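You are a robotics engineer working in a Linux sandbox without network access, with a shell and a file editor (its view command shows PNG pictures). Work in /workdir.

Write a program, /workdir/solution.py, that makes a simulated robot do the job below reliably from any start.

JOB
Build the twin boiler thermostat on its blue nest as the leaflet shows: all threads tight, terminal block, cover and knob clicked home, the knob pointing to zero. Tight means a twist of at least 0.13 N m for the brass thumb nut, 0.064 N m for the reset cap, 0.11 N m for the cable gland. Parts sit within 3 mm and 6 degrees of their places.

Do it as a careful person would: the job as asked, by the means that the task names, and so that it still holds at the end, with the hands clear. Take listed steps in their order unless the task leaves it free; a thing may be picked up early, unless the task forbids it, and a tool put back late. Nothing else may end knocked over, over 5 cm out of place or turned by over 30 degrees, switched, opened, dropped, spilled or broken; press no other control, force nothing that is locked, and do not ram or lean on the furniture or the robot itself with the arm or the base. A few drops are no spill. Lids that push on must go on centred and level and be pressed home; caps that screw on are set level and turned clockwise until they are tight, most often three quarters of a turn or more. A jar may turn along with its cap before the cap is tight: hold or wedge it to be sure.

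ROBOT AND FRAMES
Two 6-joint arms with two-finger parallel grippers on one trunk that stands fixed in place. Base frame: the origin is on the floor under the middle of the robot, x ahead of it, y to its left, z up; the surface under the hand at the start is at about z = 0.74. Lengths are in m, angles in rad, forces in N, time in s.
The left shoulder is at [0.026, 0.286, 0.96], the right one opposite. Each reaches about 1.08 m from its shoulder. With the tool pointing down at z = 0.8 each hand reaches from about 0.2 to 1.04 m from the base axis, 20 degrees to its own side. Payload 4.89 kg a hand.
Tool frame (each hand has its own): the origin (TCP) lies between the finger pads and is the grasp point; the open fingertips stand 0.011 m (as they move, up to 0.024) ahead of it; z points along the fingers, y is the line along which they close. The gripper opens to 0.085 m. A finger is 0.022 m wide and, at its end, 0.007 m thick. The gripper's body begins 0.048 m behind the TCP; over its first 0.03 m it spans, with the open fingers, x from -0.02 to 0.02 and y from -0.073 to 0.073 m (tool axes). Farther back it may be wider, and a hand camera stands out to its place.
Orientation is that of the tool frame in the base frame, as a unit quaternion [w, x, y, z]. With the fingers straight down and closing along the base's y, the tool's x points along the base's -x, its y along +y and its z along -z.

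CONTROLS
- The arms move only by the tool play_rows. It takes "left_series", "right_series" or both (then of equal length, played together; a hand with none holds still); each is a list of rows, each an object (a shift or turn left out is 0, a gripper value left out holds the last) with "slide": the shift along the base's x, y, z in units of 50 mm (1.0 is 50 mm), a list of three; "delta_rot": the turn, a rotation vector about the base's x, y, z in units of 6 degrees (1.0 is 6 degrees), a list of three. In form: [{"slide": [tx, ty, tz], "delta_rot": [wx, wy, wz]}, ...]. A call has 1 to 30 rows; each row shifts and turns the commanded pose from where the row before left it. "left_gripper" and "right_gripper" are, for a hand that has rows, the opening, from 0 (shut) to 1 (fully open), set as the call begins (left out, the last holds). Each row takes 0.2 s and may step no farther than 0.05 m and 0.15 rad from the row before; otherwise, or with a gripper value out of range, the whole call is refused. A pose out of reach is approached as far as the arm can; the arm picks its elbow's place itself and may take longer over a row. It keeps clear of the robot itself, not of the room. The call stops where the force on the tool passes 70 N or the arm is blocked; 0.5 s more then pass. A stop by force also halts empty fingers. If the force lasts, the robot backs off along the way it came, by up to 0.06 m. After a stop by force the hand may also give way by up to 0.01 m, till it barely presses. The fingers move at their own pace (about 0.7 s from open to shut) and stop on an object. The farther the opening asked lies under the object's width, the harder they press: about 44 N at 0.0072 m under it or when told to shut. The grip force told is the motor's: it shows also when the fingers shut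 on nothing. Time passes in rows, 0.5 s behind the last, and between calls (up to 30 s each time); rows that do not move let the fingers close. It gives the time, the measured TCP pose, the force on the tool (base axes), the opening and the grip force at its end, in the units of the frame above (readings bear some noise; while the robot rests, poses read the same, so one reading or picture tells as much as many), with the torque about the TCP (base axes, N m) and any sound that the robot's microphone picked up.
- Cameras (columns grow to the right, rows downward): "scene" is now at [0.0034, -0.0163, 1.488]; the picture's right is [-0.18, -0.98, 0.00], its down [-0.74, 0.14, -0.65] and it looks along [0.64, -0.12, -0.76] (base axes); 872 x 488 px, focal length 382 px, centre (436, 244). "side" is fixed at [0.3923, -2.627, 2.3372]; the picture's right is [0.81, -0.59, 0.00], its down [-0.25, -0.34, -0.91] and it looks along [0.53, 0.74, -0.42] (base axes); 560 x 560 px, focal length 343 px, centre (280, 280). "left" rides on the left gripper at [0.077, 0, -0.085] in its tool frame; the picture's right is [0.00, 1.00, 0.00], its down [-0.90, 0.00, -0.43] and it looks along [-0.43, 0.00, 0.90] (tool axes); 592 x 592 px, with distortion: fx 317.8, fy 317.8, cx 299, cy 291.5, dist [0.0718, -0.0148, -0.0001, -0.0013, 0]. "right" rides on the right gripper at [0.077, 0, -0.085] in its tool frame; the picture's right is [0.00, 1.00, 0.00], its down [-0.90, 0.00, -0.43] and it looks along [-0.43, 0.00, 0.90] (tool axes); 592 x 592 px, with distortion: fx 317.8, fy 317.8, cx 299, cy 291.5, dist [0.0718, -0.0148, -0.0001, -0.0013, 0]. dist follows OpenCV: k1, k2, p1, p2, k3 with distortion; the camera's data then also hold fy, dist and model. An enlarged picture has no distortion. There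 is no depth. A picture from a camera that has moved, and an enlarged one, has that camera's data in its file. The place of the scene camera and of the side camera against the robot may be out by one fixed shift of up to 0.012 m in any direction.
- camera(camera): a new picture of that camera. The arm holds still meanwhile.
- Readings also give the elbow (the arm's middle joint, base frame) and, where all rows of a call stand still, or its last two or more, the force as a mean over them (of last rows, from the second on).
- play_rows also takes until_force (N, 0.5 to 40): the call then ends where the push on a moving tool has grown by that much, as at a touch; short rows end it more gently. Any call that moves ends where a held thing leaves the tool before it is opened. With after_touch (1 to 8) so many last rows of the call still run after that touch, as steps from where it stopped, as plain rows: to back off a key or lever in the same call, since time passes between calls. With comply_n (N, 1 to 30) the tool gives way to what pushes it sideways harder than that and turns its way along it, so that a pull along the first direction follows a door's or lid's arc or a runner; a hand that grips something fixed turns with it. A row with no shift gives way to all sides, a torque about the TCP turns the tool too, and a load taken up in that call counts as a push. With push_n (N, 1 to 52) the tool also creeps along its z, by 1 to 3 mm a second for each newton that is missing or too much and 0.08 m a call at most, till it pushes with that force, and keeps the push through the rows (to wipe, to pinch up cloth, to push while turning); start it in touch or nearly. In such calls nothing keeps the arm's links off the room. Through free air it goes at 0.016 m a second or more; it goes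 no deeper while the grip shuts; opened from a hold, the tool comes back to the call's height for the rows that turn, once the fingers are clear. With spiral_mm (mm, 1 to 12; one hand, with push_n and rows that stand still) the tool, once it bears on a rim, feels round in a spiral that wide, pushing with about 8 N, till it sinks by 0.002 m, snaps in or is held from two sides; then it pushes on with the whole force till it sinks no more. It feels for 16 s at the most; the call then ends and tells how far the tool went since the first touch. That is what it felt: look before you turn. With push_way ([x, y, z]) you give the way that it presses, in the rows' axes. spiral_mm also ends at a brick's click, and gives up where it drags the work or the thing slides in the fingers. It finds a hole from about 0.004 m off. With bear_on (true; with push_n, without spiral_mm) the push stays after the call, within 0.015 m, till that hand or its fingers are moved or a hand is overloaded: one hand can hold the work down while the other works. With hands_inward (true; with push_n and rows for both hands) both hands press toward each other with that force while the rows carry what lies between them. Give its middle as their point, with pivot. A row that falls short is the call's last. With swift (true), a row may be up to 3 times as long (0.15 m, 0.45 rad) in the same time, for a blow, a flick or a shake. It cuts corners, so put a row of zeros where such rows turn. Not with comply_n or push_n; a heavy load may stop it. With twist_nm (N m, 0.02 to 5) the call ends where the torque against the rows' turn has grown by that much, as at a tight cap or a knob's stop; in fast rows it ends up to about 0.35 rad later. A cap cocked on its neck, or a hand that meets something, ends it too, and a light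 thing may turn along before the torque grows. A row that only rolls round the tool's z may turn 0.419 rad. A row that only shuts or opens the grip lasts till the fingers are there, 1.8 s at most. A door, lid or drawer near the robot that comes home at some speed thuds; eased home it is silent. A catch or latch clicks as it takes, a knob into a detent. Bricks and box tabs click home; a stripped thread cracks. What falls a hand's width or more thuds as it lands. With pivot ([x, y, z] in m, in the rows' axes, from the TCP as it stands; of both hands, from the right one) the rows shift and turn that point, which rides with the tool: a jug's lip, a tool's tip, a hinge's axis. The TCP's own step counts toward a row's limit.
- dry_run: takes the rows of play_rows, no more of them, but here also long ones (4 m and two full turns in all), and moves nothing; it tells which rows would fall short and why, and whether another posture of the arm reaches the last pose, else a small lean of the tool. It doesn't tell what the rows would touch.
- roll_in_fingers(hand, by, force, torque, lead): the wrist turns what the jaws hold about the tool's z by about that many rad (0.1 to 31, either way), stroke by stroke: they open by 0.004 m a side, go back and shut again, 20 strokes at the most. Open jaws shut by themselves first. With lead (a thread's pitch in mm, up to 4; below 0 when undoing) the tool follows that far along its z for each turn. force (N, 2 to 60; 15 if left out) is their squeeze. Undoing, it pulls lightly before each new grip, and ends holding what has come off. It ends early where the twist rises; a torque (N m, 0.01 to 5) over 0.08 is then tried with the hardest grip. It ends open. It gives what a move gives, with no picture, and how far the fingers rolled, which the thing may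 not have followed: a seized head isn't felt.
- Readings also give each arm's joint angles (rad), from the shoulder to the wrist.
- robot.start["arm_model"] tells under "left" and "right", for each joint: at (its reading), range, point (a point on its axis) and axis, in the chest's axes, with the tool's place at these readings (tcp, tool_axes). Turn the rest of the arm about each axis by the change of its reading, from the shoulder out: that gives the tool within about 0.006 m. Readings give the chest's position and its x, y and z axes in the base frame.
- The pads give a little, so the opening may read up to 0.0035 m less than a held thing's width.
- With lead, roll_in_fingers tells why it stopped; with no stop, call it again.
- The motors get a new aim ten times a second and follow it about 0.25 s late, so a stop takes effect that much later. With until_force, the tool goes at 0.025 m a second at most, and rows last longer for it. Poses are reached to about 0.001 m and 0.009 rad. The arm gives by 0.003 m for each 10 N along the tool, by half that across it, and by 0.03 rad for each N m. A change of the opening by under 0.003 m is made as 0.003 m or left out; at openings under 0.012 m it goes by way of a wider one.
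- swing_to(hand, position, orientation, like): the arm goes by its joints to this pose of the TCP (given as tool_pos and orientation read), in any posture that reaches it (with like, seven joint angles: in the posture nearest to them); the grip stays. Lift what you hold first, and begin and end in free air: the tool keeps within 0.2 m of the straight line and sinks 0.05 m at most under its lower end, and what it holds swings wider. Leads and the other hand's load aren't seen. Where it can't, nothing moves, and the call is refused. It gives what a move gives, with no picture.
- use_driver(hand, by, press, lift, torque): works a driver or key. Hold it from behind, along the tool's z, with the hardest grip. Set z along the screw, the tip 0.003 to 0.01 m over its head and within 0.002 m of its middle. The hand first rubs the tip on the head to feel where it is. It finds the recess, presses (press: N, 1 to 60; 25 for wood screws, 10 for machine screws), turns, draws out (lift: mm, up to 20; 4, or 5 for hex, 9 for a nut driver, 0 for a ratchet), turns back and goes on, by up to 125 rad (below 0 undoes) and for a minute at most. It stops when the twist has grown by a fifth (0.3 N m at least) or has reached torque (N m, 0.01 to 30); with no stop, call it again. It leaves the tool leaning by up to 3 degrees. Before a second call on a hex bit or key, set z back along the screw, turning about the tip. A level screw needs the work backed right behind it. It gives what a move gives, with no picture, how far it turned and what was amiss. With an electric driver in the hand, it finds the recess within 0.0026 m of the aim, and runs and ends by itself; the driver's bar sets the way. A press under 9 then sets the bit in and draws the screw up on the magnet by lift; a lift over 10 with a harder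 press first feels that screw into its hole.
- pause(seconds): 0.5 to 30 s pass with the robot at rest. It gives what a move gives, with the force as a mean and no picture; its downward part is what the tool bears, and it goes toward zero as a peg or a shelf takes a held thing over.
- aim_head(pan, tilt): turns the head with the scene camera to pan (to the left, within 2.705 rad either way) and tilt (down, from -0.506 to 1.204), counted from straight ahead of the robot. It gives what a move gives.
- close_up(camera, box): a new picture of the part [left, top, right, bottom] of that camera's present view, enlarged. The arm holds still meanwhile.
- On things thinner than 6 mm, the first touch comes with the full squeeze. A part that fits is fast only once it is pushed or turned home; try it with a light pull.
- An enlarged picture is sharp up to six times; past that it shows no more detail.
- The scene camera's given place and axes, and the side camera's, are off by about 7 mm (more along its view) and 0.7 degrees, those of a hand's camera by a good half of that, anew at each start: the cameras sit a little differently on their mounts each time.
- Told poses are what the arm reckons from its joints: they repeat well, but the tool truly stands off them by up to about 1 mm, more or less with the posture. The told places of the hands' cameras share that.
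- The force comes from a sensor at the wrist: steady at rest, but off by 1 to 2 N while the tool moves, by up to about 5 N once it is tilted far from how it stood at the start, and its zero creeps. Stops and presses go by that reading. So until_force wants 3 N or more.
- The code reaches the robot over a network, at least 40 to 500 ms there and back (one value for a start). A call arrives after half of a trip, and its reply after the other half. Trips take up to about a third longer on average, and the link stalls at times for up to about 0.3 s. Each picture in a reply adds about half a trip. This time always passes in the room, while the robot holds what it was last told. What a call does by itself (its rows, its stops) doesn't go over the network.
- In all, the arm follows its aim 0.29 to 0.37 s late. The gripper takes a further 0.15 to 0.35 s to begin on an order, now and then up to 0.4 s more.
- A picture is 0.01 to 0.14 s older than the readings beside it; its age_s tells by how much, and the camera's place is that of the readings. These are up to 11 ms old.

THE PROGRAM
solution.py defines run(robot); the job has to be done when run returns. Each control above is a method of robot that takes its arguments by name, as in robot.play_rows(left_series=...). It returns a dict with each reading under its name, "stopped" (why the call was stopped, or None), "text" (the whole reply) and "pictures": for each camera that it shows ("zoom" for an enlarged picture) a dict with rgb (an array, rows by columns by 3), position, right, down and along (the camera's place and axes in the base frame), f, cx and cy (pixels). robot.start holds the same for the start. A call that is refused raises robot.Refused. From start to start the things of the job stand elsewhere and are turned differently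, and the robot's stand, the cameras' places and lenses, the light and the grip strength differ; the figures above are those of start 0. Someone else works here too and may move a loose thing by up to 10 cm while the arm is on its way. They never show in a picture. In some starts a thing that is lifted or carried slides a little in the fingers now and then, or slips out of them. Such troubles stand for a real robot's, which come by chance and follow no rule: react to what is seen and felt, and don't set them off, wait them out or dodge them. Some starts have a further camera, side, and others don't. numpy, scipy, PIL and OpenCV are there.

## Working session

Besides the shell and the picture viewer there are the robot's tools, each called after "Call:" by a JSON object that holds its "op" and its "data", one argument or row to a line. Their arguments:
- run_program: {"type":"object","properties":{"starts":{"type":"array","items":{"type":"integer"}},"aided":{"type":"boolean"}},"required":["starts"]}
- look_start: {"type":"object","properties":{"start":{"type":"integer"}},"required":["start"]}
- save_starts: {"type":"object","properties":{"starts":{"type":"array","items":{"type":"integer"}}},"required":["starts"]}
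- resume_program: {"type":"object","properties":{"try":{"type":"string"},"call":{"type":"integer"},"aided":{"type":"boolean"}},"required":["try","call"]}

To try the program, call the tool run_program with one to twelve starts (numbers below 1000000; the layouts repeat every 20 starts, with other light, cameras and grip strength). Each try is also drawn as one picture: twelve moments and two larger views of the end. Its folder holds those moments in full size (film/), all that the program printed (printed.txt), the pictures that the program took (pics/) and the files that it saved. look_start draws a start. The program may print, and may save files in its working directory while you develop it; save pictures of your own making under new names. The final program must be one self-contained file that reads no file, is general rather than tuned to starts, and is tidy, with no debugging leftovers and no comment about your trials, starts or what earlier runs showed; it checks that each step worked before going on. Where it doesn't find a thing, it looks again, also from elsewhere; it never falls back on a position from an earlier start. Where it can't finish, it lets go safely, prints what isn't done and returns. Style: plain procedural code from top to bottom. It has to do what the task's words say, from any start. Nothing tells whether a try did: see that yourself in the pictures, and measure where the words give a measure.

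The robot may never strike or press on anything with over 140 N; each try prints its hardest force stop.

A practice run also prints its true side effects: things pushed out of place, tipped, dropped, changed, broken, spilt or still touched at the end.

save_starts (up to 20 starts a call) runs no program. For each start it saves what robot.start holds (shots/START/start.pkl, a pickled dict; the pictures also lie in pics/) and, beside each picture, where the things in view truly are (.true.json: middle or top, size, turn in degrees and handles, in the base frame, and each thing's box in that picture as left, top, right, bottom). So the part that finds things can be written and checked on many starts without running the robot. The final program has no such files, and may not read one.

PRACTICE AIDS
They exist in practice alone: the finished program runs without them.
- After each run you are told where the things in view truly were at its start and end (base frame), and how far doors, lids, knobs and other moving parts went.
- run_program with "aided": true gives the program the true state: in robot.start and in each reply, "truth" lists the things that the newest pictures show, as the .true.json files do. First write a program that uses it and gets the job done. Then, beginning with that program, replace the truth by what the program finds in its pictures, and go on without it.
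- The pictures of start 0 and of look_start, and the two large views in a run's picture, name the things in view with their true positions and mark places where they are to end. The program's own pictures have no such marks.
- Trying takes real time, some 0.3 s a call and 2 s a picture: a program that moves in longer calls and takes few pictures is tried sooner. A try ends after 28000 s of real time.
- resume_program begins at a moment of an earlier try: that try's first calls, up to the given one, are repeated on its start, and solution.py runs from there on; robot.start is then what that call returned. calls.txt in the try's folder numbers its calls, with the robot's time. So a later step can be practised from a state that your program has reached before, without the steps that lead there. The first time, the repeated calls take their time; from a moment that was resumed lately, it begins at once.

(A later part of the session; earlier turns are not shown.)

```bash
cd /workdir && cat src/40_arm.py src/20_models.py
```

```text
# ---------------------------------------------------------------- the arms

SIDE = {'left': 1, 'right': -1}
UPPER_ARM, FOREARM, WRIST_OFFSET, WRIST_DROP, TOOL_LENGTH = 0.425, 0.392, 0.134, 0.1, 0.242
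ARM_RADIUS, FULL_GAP = 0.06, 85.0
DOWN = np.diag([-1.0, 1.0, -1.0])
CAMERA_MOUNT = frame(turn([0, -np.radians(25.5), 0]) @ turn([0, 0, np.pi / 2]), (0.077, 0, -0.085))
MOUNT_ERROR = {'scene': np.eye(4), 'left': np.eye(4), 'right': np.eye(4)}

cell = SimpleNamespace(robot=None, reading={}, sounds=[], doubts=[], table=0.74, nest=None, fixtures={}, walls=[], parts=[],
                       held=None, working='right', looks=0,
                       drift={hand: np.zeros(3) for hand in SIDE}, offset={hand: np.zeros(3) for hand in SIDE},
                       bend={hand: np.zeros(2) for hand in SIDE})


def arm_base(hand):
    return np.array([0.06, 0.42 * SIDE[hand], 0.96])


def dot(a, b):
    return np.sum(a * b, axis=-1)


def posture(hand, tools):
    """For a stack of tool poses: joint angles, whether the arm gets there, and balls that cover its forearm and wrist."""
    side, x, z = SIDE[hand], tools[:, :3, 0], tools[:, :3, 2]
    wrist = tools[:, :3, 3] - TOOL_LENGTH * z - arm_base(hand)
    reach = np.hypot(wrist[:, 0], wrist[:, 1])
    pan = np.arctan2(wrist[:, 1], wrist[:, 0]) + side * np.arcsin(np.minimum(WRIST_OFFSET / reach, 1))
    out = np.column_stack([np.cos(pan), np.sin(pan), 0 * pan])
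    across = np.cross(UP, out)
    drop = unit(np.cross(z, across))
    knuckle = wrist - WRIST_DROP * drop
    bend = (dot(knuckle, out) ** 2 + knuckle[:, 2] ** 2 - UPPER_ARM ** 2 - FOREARM ** 2) / (2 * UPPER_ARM * FOREARM)
    elbow = np.arccos(np.clip(bend, -1, 1))
    lift = np.arctan2(dot(knuckle, out), knuckle[:, 2]) - np.arctan2(FOREARM * np.sin(elbow), UPPER_ARM + FOREARM * np.cos(elbow))
    pitch, lean = np.arctan2(-drop[:, 2], dot(drop, out)), np.arcsin(np.clip(dot(z, across), -1, 1))
    roll = np.arctan2(dot(np.cross(-drop, x), z), -dot(drop, x))
    able = (bend < 0.975) & (elbow < 2.76) & (reach > 0.25) & (np.abs(roll) < 2.9) & (np.abs(lean) < 1.15) & (np.abs(pitch) < 1.35)
    forearm = out * np.sin(lift + elbow)[:, None] + UP * np.cos(lift + elbow)[:, None]
    balls = [wrist + k * z for k in (-0.01, 0.04, 0.08)] + [knuckle + k * side * across for k in (0, 0.06, 0.135)] \
        + [knuckle + 0.127 * side * across - k * forearm for k in (0.08, 0.16, 0.24)] + [(wrist + knuckle) / 2]
    return np.column_stack([pan, lift, elbow, pitch, lean, roll]), able, np.stack(balls, axis=1) + arm_base(hand)


def tool_axes(joints):
    """The tool's orientations for a stack of joint angles."""
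    angles = np.column_stack([joints[:, 0], joints[:, 3], joints[:, 4], -joints[:, 5]])
    return (Rotation.from_euler('ZYX', angles[:, :3]) * Rotation.from_euler('z', angles[:, 3:])).as_matrix() @ DOWN


def bent(hand, pose, errors):
    """Where the tool truly is at this told pose, if the two joints that lean and pitch it are off by these angles."""
    across, wrist = turn(UP * posture(hand, pose[None])[0][0, 0])[:, 1], apply(pose, -TOOL_LENGTH * UP)
    swing = turn(errors[0] * unit(np.cross(pose[:3, 2], across)) + errors[1] * across)
    return frame(swing @ pose[:3, :3], wrist + swing @ (pose[:3, 3] - wrist))


def fingertip(gap):
    """How far the fingertips stand ahead of the tool's origin at this opening (mm)."""
    return np.sqrt(57.15 ** 2 - (gap / 2 - 6) ** 2) - 32.95


def gripper_boxes(gap, closed=None):
    """Boxes (x0, x1, y0, y1, z0, z1 in mm) over one half of the gripper, as it closes from gap to closed."""
    closed = gap if closed is None else closed
    inner, outer, tip = closed / 2, gap / 2, max(fingertip(gap), fingertip(closed))
    return np.array([[-11, 11, inner, outer + 7.5, tip - 40, tip],
                     [-8, 8, inner + 7, outer + 14, tip - 40, tip - 5.5],
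                     [-15, 15, max(inner - 2, 0), outer + 23, tip - 54, tip - 36],
                     [-19.5, 19.5, max(inner - 12, 0), min(outer + 38, 74), -60, tip - 44],
                     [-15, 15, 20, min(outer + 54, 75), -60, tip - 56],
                     [-20, 20, 0, 75, -102, -48],
                     [-38, 38, 0, 38, -150, -98],
                     [-58, -35, 0, 22, -120, -82],
                     [30, 66, 0, 12, -140, -100],
                     [64, 99, 0, 17, -122, -84]])


@lru_cache(maxsize=None)
def gripper_shape(gap, count=None):
    return shape(16, *[box(x0, x1, *sorted((s * y0, s * y1)), z0, z1, 'dark')
                       for x0, x1, y0, y1, z0, z1 in gripper_boxes(gap)[:count] for s in (-1, 1)])


def order(name, **arguments):
    """One call to the robot; its readings and sounds are kept."""
    reply = getattr(cell.robot, name)(**arguments)
    cell.reading.update(reply)
    cell.sounds.append(str(reply.get('heard', '')))
    return reply


def tool(hand):
    """The tool's pose, brought in line with the place last told for its camera."""
    w, x, y, z = cell.reading[hand + '_orientation']
    told = frame(Rotation.from_quat([x, y, z, w]).as_matrix(), cell.reading[hand + '_tool_pos'])
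    return shifted(bent(hand, told, cell.bend[hand]), cell.drift[hand])


def finger_gap(hand):
    return cell.reading[hand + '_finger_gap'] / MM


def play(hand, poses, gap=None, **options):
    """Take the tool through these poses, one to a row. Tells whether it got to the last."""
    poses = [tool(hand)] + list(poses)
    rows = [{'slide': ((b[:3, 3] - a[:3, 3]) / 0.05).tolist(),
             'delta_rot': (np.degrees(rotvec(b[:3, :3] @ a[:3, :3].T)) / 6).tolist()} for a, b in zip(poses, poses[1:])]
    if gap is not None:
        options[hand + '_gripper'] = float(np.clip(gap / FULL_GAP, 0, 1))
    for first in range(0, len(rows), 30):
        stopped = order('play_rows', **{hand + '_series': rows[first:first + 30]}, **options)['stopped']
        error = inverse(poses[min(first + 30, len(rows))]) @ tool(hand)
        if stopped or np.linalg.norm(error[:3, 3]) > 5 * MM or np.linalg.norm(rotvec(error[:3, :3])) > 0.06:
            return False
    return True


def line(start, goal, step=0.045):
    shift, swing = goal[:3, 3] - start[:3, 3], rotvec(goal[:3, :3] @ start[:3, :3].T)
    count = int(max(np.linalg.norm(shift) / step, np.linalg.norm(swing) / 0.14)) + 1
    return [frame(turn(swing * k) @ start[:3, :3], start[:3, 3] + shift * k) for k in np.arange(1, count + 1) / count]


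def move(hand, goal, step=0.045, gap=None, **options):
    return play(hand, line(tool(hand), goal, step), gap, **options)


def set_gap(hand, gap):
    return play(hand, [tool(hand)], gap)


# ---------------------------------------------------------------- travelling over the bench

GRID, GRID_CORNER, GRID_SIZE = 0.005, np.array([-0.2, -1.4]), np.array([400, 560])
LOWEST_FLIGHT, FLIGHT_MARGIN = 0.075, 0.02


def obstacles(*ignored):
    """Everything known to stand on the bench, as (model, pose) pairs."""
    loose = [(part.kind.model, part.pose) for part in cell.parts
             if part.pose is not None and part is not cell.held and not any(part is other for other in ignored)]
    return list(cell.fixtures.values()) + cell.walls + loose


@lru_cache(maxsize=None)
def room_shape(reach, height):
    return shape(12, box(-reach, reach, -reach, reach, 0, height, 'bench'))


def flight_maps():
    """Height maps of what the hand has to stay above: the obstacles, and wherever a large part that is lost may have got to."""
    things = obstacles()
    for part in cell.parts:
        model = part.kind.model
        if part.pose is None and part.last is not None and model.radius > 0.05:
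            height = min(apply(part.last, model.corners)[:, 2].max() - cell.table, 2 * model.radius)
            things.append((room_shape(100 + round(model.radius / MM), round(height / MM)),
                           frame(pos=(*apply(part.last, model.middle)[:2], cell.table))))
    return skylines(things, FLIGHT_MARGIN)


def grid_index(points):
    index = np.clip(((points[..., :2] - GRID_CORNER) / GRID).astype(int), 0, GRID_SIZE - 1)
    return index[..., 0], index[..., 1]


def widened(heights, width):
    size = 2 * round(width / GRID) + 1
    return cv2.dilate(heights, cv2.getStructuringElement(cv2.MORPH_ELLIPSE, (size, size)))


def skylines(things, margin):
    """Height maps of these things: one widened by the margin for the hand, one rounded off as well for the arm's balls."""
    heights, radius = np.full(GRID_SIZE, cell.table, np.float32), margin + ARM_RADIUS
    for model, pose in things:
        points = apply(pose, model.cloud)
        np.maximum.at(heights, grid_index(points), points[:, 2])
    rounded = [widened(heights, wide * radius) - low * radius for wide, low in ((0.6, 0), (0.8, 0.2), (0.92, 0.4), (1, 0.6))]
    return widened(heights, margin), np.max(rounded, axis=0)


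def hand_points(hand, gap):
    """Points over the gripper and what it holds, in the tool's frame."""
    points = gripper_shape(round(gap)).cloud
    if cell.held is not None and cell.held.hand == hand:
        cloud = cell.held.kind.model.cloud
        points = np.concatenate([points, apply(cell.held.in_hand, cloud[::len(cloud) // 300 + 1])])
    return points


def lift_needed(hand, poses, points, maps):
    """How far each pose has to rise to clear the height maps."""
    balls = posture(hand, poses)[2]
    world = points @ poses[:, :3, :3].transpose(0, 2, 1) + poses[:, None, :3, 3]
    for_hand = np.maximum(maps[0][grid_index(world)] + FLIGHT_MARGIN, cell.table + LOWEST_FLIGHT) - world[..., 2]
    for_arm = maps[1][grid_index(balls)] + FLIGHT_MARGIN + ARM_RADIUS - balls[..., 2]
    return np.maximum(np.maximum(for_hand.max(axis=1), for_arm.max(axis=1)), 0)


def clear_pose(hand, pose, way, gap, least=0.03, maps=None):
    """The nearest pose along way at which the hand is above everything, or None if the arm doesn't get there."""
    poses = np.array([shifted(pose, way * k) for k in np.arange(least, 0.3, 0.005)])
    good = np.flatnonzero((lift_needed(hand, poses, hand_points(hand, gap), maps or flight_maps()) == 0) & posture(hand, poses)[1])
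    return poses[good[0]] if len(good) else None


def sweep(hand, start, goal):
    """Poses close together along a straight line, with the wrist's joints turning evenly."""
    first, last = posture(hand, np.array([start, goal]))[0]
    count = int(max(np.linalg.norm(goal[:3, 3] - start[:3, 3]) / 0.012, np.abs(last - first)[[0, 3, 4, 5]].sum() / 0.04)) + 2
    share = np.linspace(0, 1, count)[:, None]
    poses = np.tile(np.eye(4), (count, 1, 1))
    poses[:, :3, :3] = tool_axes(first + share * (last - first))
    poses[:, :3, 3] = start[:3, 3] + share * (goal[:3, 3] - start[:3, 3])
    return poses


def arch(heights):
    """The lowest profile over these heights that has no dip."""
    return np.minimum(np.maximum.accumulate(heights), np.maximum.accumulate(heights[::-1])[::-1])


def in_rows(poses, step):
    """Thin dense poses out to rows that gather speed and slow down again."""
    turns = np.einsum('nij,nij->n', poses[1:, :3, :3], poses[:-1, :3, :3])
    effort = np.maximum(np.linalg.norm(np.diff(poses[:, :3, 3], axis=0), axis=1) / step,
                        np.arccos(np.clip((turns - 1) / 2, -1, 1)) / 0.14)
    done = np.concatenate([[0], np.cumsum(effort + 1e-9)])
    steps = np.ones(int(done[-1]) + 2)
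    steps[[0, -1]] = 0.5
    rows = []
    for place in np.interp(np.cumsum(steps) / steps.sum() * done[-1], done, np.arange(len(poses))):
        index = min(int(place), len(poses) - 2)
        a, b, share = poses[index], poses[index + 1], place - index
        rows.append(frame(turn(share * rotvec(b[:3, :3] @ a[:3, :3].T)) @ a[:3, :3], a[:3, 3] + share * (b[:3, 3] - a[:3, 3])))
    return rows


def route(hand, start, goal, gap):
    """Rows up from start, over everything on the bench, and down to goal; None if there is no way."""
    maps, points = flight_maps(), hand_points(hand, gap)
    middle = (start[:3, 3] + goal[:3, 3]) / 2
    nearer = middle - 0.15 * unit((middle - arm_base(hand)) * [1, 1, 0])
    detours = ([], [frame(start[:3, :3], goal[:3, 3])], [frame(goal[:3, :3], start[:3, 3])],
               [frame(start[:3, :3], nearer), frame(goal[:3, :3], nearer)])
    ways = []
    for detour in detours:
        stops = [start, *detour, goal]
        poses = np.concatenate([sweep(hand, a, b) for a, b in zip(stops, stops[1:])])
        poses[:, 2, 3] = arch(poses[:, 2, 3] + lift_needed(hand, poses, points, maps))
        joints, able, _ = posture(hand, poses)
        if (able | (joints[:, 2] > 0.15) & (joints[:, 2] < 2.8) & (np.abs(joints[:, 5]) < 3)).all():
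            rows = in_rows(np.concatenate([[start], poses, [goal]]), 0.046)
            ways.append((len(rows) + 60 * poses[:, 2, 3].max(), rows))
            if poses[:, 2, 3].max() < max(start[2, 3], goal[2, 3], cell.table + 0.15) + 0.03:
                break
    return min(ways, key=lambda way: way[0])[1] if ways else None


def park_pose(hand):
    return frame(DOWN, (0.42, 0.62 * SIDE[hand], 1.1))


def travel(hand, goal, gap=None):
    """Bring a hand to goal through free air, with the other hand out of its way. Tells whether it got there."""
    if cell.working not in (None, hand):
        idle, cell.working = cell.working, None
        if not travel(idle, park_pose(idle)) and not travel(idle, park_pose(idle)):
            return False
    cell.working = hand
    rows = route(hand, tool(hand), goal, max(finger_gap(hand), gap or 0))
    return rows is not None and play(hand, rows, gap)


# ---------------------------------------------------------------- taking pictures


def hand_picture(hand, column, row, half):
    """An enlarged picture of the hand camera's view around this pixel."""
    half = np.clip(half, 49.5, 296)
    column, row = np.clip([column, row], half, 592 - half)
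    reply = order('close_up', camera=hand, box=[float(v) for v in (column - half, row - half, column + half, row + half)])
    view = make_view(reply['pictures']['zoom'], hand)
    view.tool = shifted(bent(hand, view.told @ inverse(CAMERA_MOUNT), cell.bend[hand]), cell.offset[hand])
    view.told = view.tool @ CAMERA_MOUNT
    cell.drift[hand] = cell.drift[hand] + view.tool[:3, 3] - tool(hand)[:3, 3]
    view.blockers = [(gripper_shape(round(finger_gap(hand)), 6), view.tool)]
    if cell.held is not None and cell.held.hand == hand:
        view.blockers.append((cell.held.kind.model, view.tool @ cell.held.in_hand))
    return view


def picture_of(hand, points, margin):
    """An enlarged picture that holds these points and a margin around them."""
    local = apply(inverse(tool(hand) @ CAMERA_MOUNT @ MOUNT_ERROR[hand]), points)
    depth = np.maximum(local[:, 2:], 0.02)
    slopes = np.clip(local[:, :2] / depth, -1, 1)
    uv = (299, 291.5) + 317.8 * slopes * (1 + 0.065 * np.sum(slopes ** 2, axis=1, keepdims=True))
    low, high = (uv - 317.8 * margin / depth).min(axis=0), (uv + 317.8 * margin / depth).max(axis=0)
    return hand_picture(hand, *(low + high) / 2, (high - low).max() / 2)


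def viewpoint(hand, target, distance, heading, slant):
    """The tool pose whose camera sees target from that distance, looking along heading, slant away from straight down."""
    sight = turn([0, 0, heading]) @ [np.sin(slant), 0, -np.cos(slant)]
    right = turn([0, 0, heading]) @ [0, -1, 0]
    axes = np.column_stack([right, np.cross(sight, right), sight]) @ turn([-0.26, 0, 0])
    return frame(axes, target - distance * sight) @ inverse(CAMERA_MOUNT)


def good_viewpoint(hand, target, distance, heading, slant):
    """The first of some viewpoints near the one asked for that the arm gets to without touching anything."""
    changes = [(1, 0, 0, 0), (1, 0, -0.17, 0), (1.15, 0, -0.17, 0), (1, 0.45, -0.1, 0), (1, -0.45, -0.1, 0), (0.88, 0, -0.17, 0),
               (1, 0, -0.17, 0.08), (1, 0.45, -0.1, 0.08), (1, -0.45, -0.1, 0.08), (1.3, 0, -0.3, 0)]
    home = unit((arm_base(hand) - target) * [1, 1, 0])
    poses = np.array([viewpoint(hand, target + nearer * home, distance * scale, heading + swing, slant + tip)
                      for scale, swing, tip, nearer in changes])
    clear = lift_needed(hand, poses, hand_points(hand, FULL_GAP), flight_maps()) == 0
    good = np.flatnonzero(posture(hand, poses)[1] & clear)
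    return poses[good[0]] if len(good) else None


# ---------------------------------------------------------------- fixtures and parts, in millimetres


def peg(x, y, radius, z0, z1, colour):
    return lathe(x, y, [(radius, z0), (radius, z1 - radius), (radius / 2, z1)], colour)


def bolts(z, *places):
    return [part for x, y in places for part in (rod(x, y, 5, z, z + 0.8, 'steel'), rod(x, y, 3.9, z + 0.8, z + 3.6, 'steel'))]


def wedge(depth, height):
    return stack([[(-212, y, z), (212, y, z), (212, depth - y, z), (-212, depth - y, z)]
                  for y, z in ((0, 0), (0.53 * height, height))], 'paper')


def rest_block(inner, outer):
    return shape(2, box(-inner, inner, -7, 7, 0, 2.5, 'cream'), *bolts(2.5, (8 - inner, 0), (inner - 8, 0)),
                 *[box(a, b, -18, 18, 0, 10, 'cream', 0.8) for a, b in ((-outer, -inner), (inner, outer))])


NEST = shape(2.5, box(-108.1, 108.1, -38.5, 38.5, 0, 8.2, 'blue', 0.8), box(-85.9, -62.1, -25.8, 25.8, 7, 72, 'blue', 0.8),
             box(38.1, 81.8, -25.8, 25.8, 7, 72, 'blue', 0.8), peg(-76, 17, 2.45, 72, 81, 'steel'),
             peg(50, -18, 2.45, 72, 81, 'steel'), *bolts(8, (-100, -28), (-100, 28), (100, -28), (100, 28)))
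RACK = shape(2.5, box(-70, 70, -20.1, 20.1, 60.3, 72, 'cream'), bore(-35, 0, 4.8, 60.3, 72), bore(35, 0, 4.8, 60.3, 72),
             box(-70, -62, -20.1, 20.1, 0, 60.3, 'cream'), box(62, 70, -20.1, 20.1, 0, 60.3, 'cream'),
             box(-84, -70, -9, 9, 0, 2.6, 'steel'), box(70, 84, -9, 9, 0, 2.6, 'steel'), *bolts(2.6, (-78, 0), (78, 0)))
PIN_CUPS = shape(2, box(-18.2, 18.2, -50.2, 50.2, 0, 2.5, 'cream'), *[rod(0, y, 8.85, 2.5, 25, 'cream') for y in (-25, 25)],
                 *[bore(0, y, 2.85, 10, 25) for y in (-25, 25)], *bolts(2.5, (0, -43), (0, 43)))
GLAND_RING = shape(1.5, box(-13.2, 13.2, -26.2, 26.2, 0, 2.3, 'cream'), rod(0, 0, 10.8, 2.3, 10.7, 'cream'),
                   bore(0, 0, 6.1, 2.3, 10.7), *bolts(2.3, (0, -19), (0, 19)))
SPRING_PEGS = shape(2, box(-50.2, 50.2, -14.2, 14.2, 0, 2.8, 'cream'), *[peg(x, 0, 1.8, 2.8, 9.5, 'steel') for x in (-25, 25)],
                    *bolts(2.8, (-42, 0), (42, 0)))
LEAFLET = shape(6, wedge(280, 262))
LEAFLET_FOOT = shape(4, wedge(40, 25), box(-240, 240, -25, 30, -1, 0, 'bench'))
LEAFLET_ROOM = shape(12, box(-230, 290, 200, 300, 0, 130, 'paper'), box(-230, 290, 250, 400, 0, 300, 'paper'))
BACK_PANEL = shape(12, box(-640, 640, 485, 500, 0, 700, 'cream'))
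BENCH_FRONT = -0.21
WHOLE_BENCH = np.array([-0.62, BENCH_FRONT]), np.array([0.62, 0.4])
FIXTURES = {'nest': (NEST, at()), 'rack': (RACK, at(-235, 80)), 'pin cups': (PIN_CUPS, at(-385, -50)),
            'gland ring': (GLAND_RING, at(325, -125)), 'spring pegs': (SPRING_PEGS, at(215, -30)),
            'bridge rest': (rest_block(36, 44), at(10, -125)), 'chassis rest': (rest_block(56, 64), at(-235, -125))}

SWITCHES, POSTS = (-36, 12), (-72, 48)
CHASSIS = shape(
    2, box(-88, 88, -29, 29, 0, 4, 'steel'), bore(-76, 17, 2.7, 0, 4), bore(50, -18, 2.7, 0, 4),
    *[part for x in SWITCHES for part in (rod(x, 0, 9.4, 4, 7, 'steel'), bore(x, 0, 6.2, 6.8, 7))],
    *[rod(x + dx, y, 3.1, 4, 19.5, 'steel') for x in SWITCHES for dx in (-16, 16) for y in (-18, 18)],
    *[peg(x + dx, 18, 1.9, 19.5, 33.8, 'steel') for x in SWITCHES for dx in (-16, 16)],
    *[part for x in POSTS for part in (rod(x, 0, 3.85, 4, 54.2, 'steel'), peg(x, 0, 2.5, 54.2, 66, 'brass'))],
    *[box(x - 0.8, x + 0.8, -15, 15, 4, 5, 'steel') for x in (61.4, 80.6)],
    *[box(x - 5, x + 5, y - 1.2, y + 1.2, 4, 8.5, 'steel') for x in (-64, 64) for y in (-24.8, 24.8)],
    *[box(x - 1.2, x + 1.2, -8, 8, 4, 8.5, 'steel') for x in (-83.8, 83.8)])
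SENSOR = shape(1.5, lathe(0, 0, [(1.5, -0.2), (3.25, 2.1), (3.25, 38.8), (1.15, 42.7), (1.15, 58.6)], 'copper'),
               lathe(0, 0, [(2.4, 58.6), (4, 61.1), (4, 65.5)], 'brass'), lathe(0, 0, [(17, 65.5), (18, 66.5), (18, 72.6), (17, 73.6)], 'steel'),
               lathe(0, 0, [(13.5, 73.6), (12, 73.9)], 'steel'), rod(0, 0, 3.8, 73.9, 75.7, 'steel'), crease=0.75)
DECK = shape(1.5, box(-22, 22, -24, 24, 0, 10, 'cream'), bore(0, 0, 2.9, 0, 10),
             *[part for s in (-1, 1) for part in (bore(16 * s, 18, 2.3, 0, 10), rod(16 * s, 0, 3.5, 10, 18.2, 'cream'),
                                                  box(11 * s - 3, 11 * s + 3, -22, -11, 10, 10.8, 'brass'),
                                                  rod(11 * s, -16.5, 2.5, 10.8, 11.4, 'dark'))],
             peg(-16, 0, 1.93, 18.2, 26, 'steel'), peg(16, 0, 1.93, 18.2, 31, 'green'))
PIN = shape(0.8, lathe(0, 0, [(1.2, 0), (2.45, 1.9), (2.45, 13.1)], 'red'), rod(0, 0, 5.8, 13.1, 20.8, 'red'))
BLADE = shape(1, box(-22, 22, -8.5, 8.5, 0, 1.3, 'copper'), box(-22, 22, -8.5, -7.1, 1.3, 8.2, 'copper'),
              box(-22, 22, 7.1, 8.5, 1.3, 8.2, 'copper'), rod(0, 0, 2.7, 1.3, 2.6, 'steel'),
              bore(-16, 0, 2.8, 0, 1.3), bore(16, 0, 2.8, 0, 1.3))
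SPRING = shape(0.8, rod(0, 0, 4.8, 0, 13.3, 'green'), bore(0, 0, 3.65, 0, 13.3))
TERMINAL = shape(1.2, box(-8, 8, -20, 20, 0, 15.6, 'blue', 1), *[rod(0, y, 3.3, 15.6, 16.2, 'dark') for y in (-15, -5, 5, 15)])
BRIDGE = shape(1.5, box(-70, 70, -15.6, 15.6, 0, 2.2, 'steel'), bore(-60, 0, 2.95, 0, 2.2), bore(60, 0, 2.95, 0, 2.2),
               box(-40, 40, -15.6, -13.6, 2.2, 8.3, 'steel'), box(-40, 40, 13.6, 15.6, 2.2, 8.3, 'steel'),
               rod(-24, 0, 5.85, 2.2, 7.8, 'brass', 6), peg(-24, 0, 2.9, 7.8, 37, 'brass'),
               rod(24, 0, 5.85, 2.2, 7.8, 'steel', 6), peg(24, 0, 2.85, 7.8, 30, 'red'))
NUT = shape(1, lathe(0, 0, [(8.7, 0), (9.9, 2), (9.9, 9), (9.5, 10.5)], 'brass'), bore(0, 0, 2.87, 0, 10.5))
COVER = shape(2.5, box(-88, 88, -29, 29, 69, 71.2, 'grey'), box(-88, 88, -29, -27, 0, 69, 'grey'), box(-88, 88, 27, 29, 0, 69, 'grey'),
              box(-88, -86, -27, 27, 0, 69, 'grey'), box(86, 88, -27, 27, 0, 69, 'grey'),
              rod(-36, 0, 15, 71.2, 73.6, 'grey'), bore(-36, 0, 4.3, 69, 73.6), rod(12, 0, 6.4, 71.2, 77, 'grey'),
              bore(12, 0, 4, 69, 77), rod(65, 0, 10.8, 71.2, 73.3, 'grey'), bore(65, 0, 5.9, 69, 73.3))
GLAND = shape(1, lathe(0, 0, [(4.4, 0), (5.4, 1.5), (5.4, 6)], 'white'), rod(0, 0, 12.6, 6, 11, 'white', 6),
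              rod(0, 0, 8.9, 11, 14, 'white'), lathe(0, 0, [(11.4, 14), (11.4, 24.3), (8.5, 29.1)], 'white'),
              bore(0, 0, 4.4, 24.3, 29.1))
CAP = shape(1, rod(0, 0, 10.4, 0, 15.4, 'red'))
BEZEL = shape(1.2, rod(0, 0, 22, 0, 7.2, 'steel'), bore(0, 0, 15.5, 0, 7.2))
KNOB = shape(1.2, rod(0, 0, 14.15, 0, 20.9, 'dark'), box(1.9, 15, -1.3, 1.3, 20.7, 21.4, 'white'),
             box(13.5, 15, -1.3, 1.3, 1, 20.7, 'white'))
```

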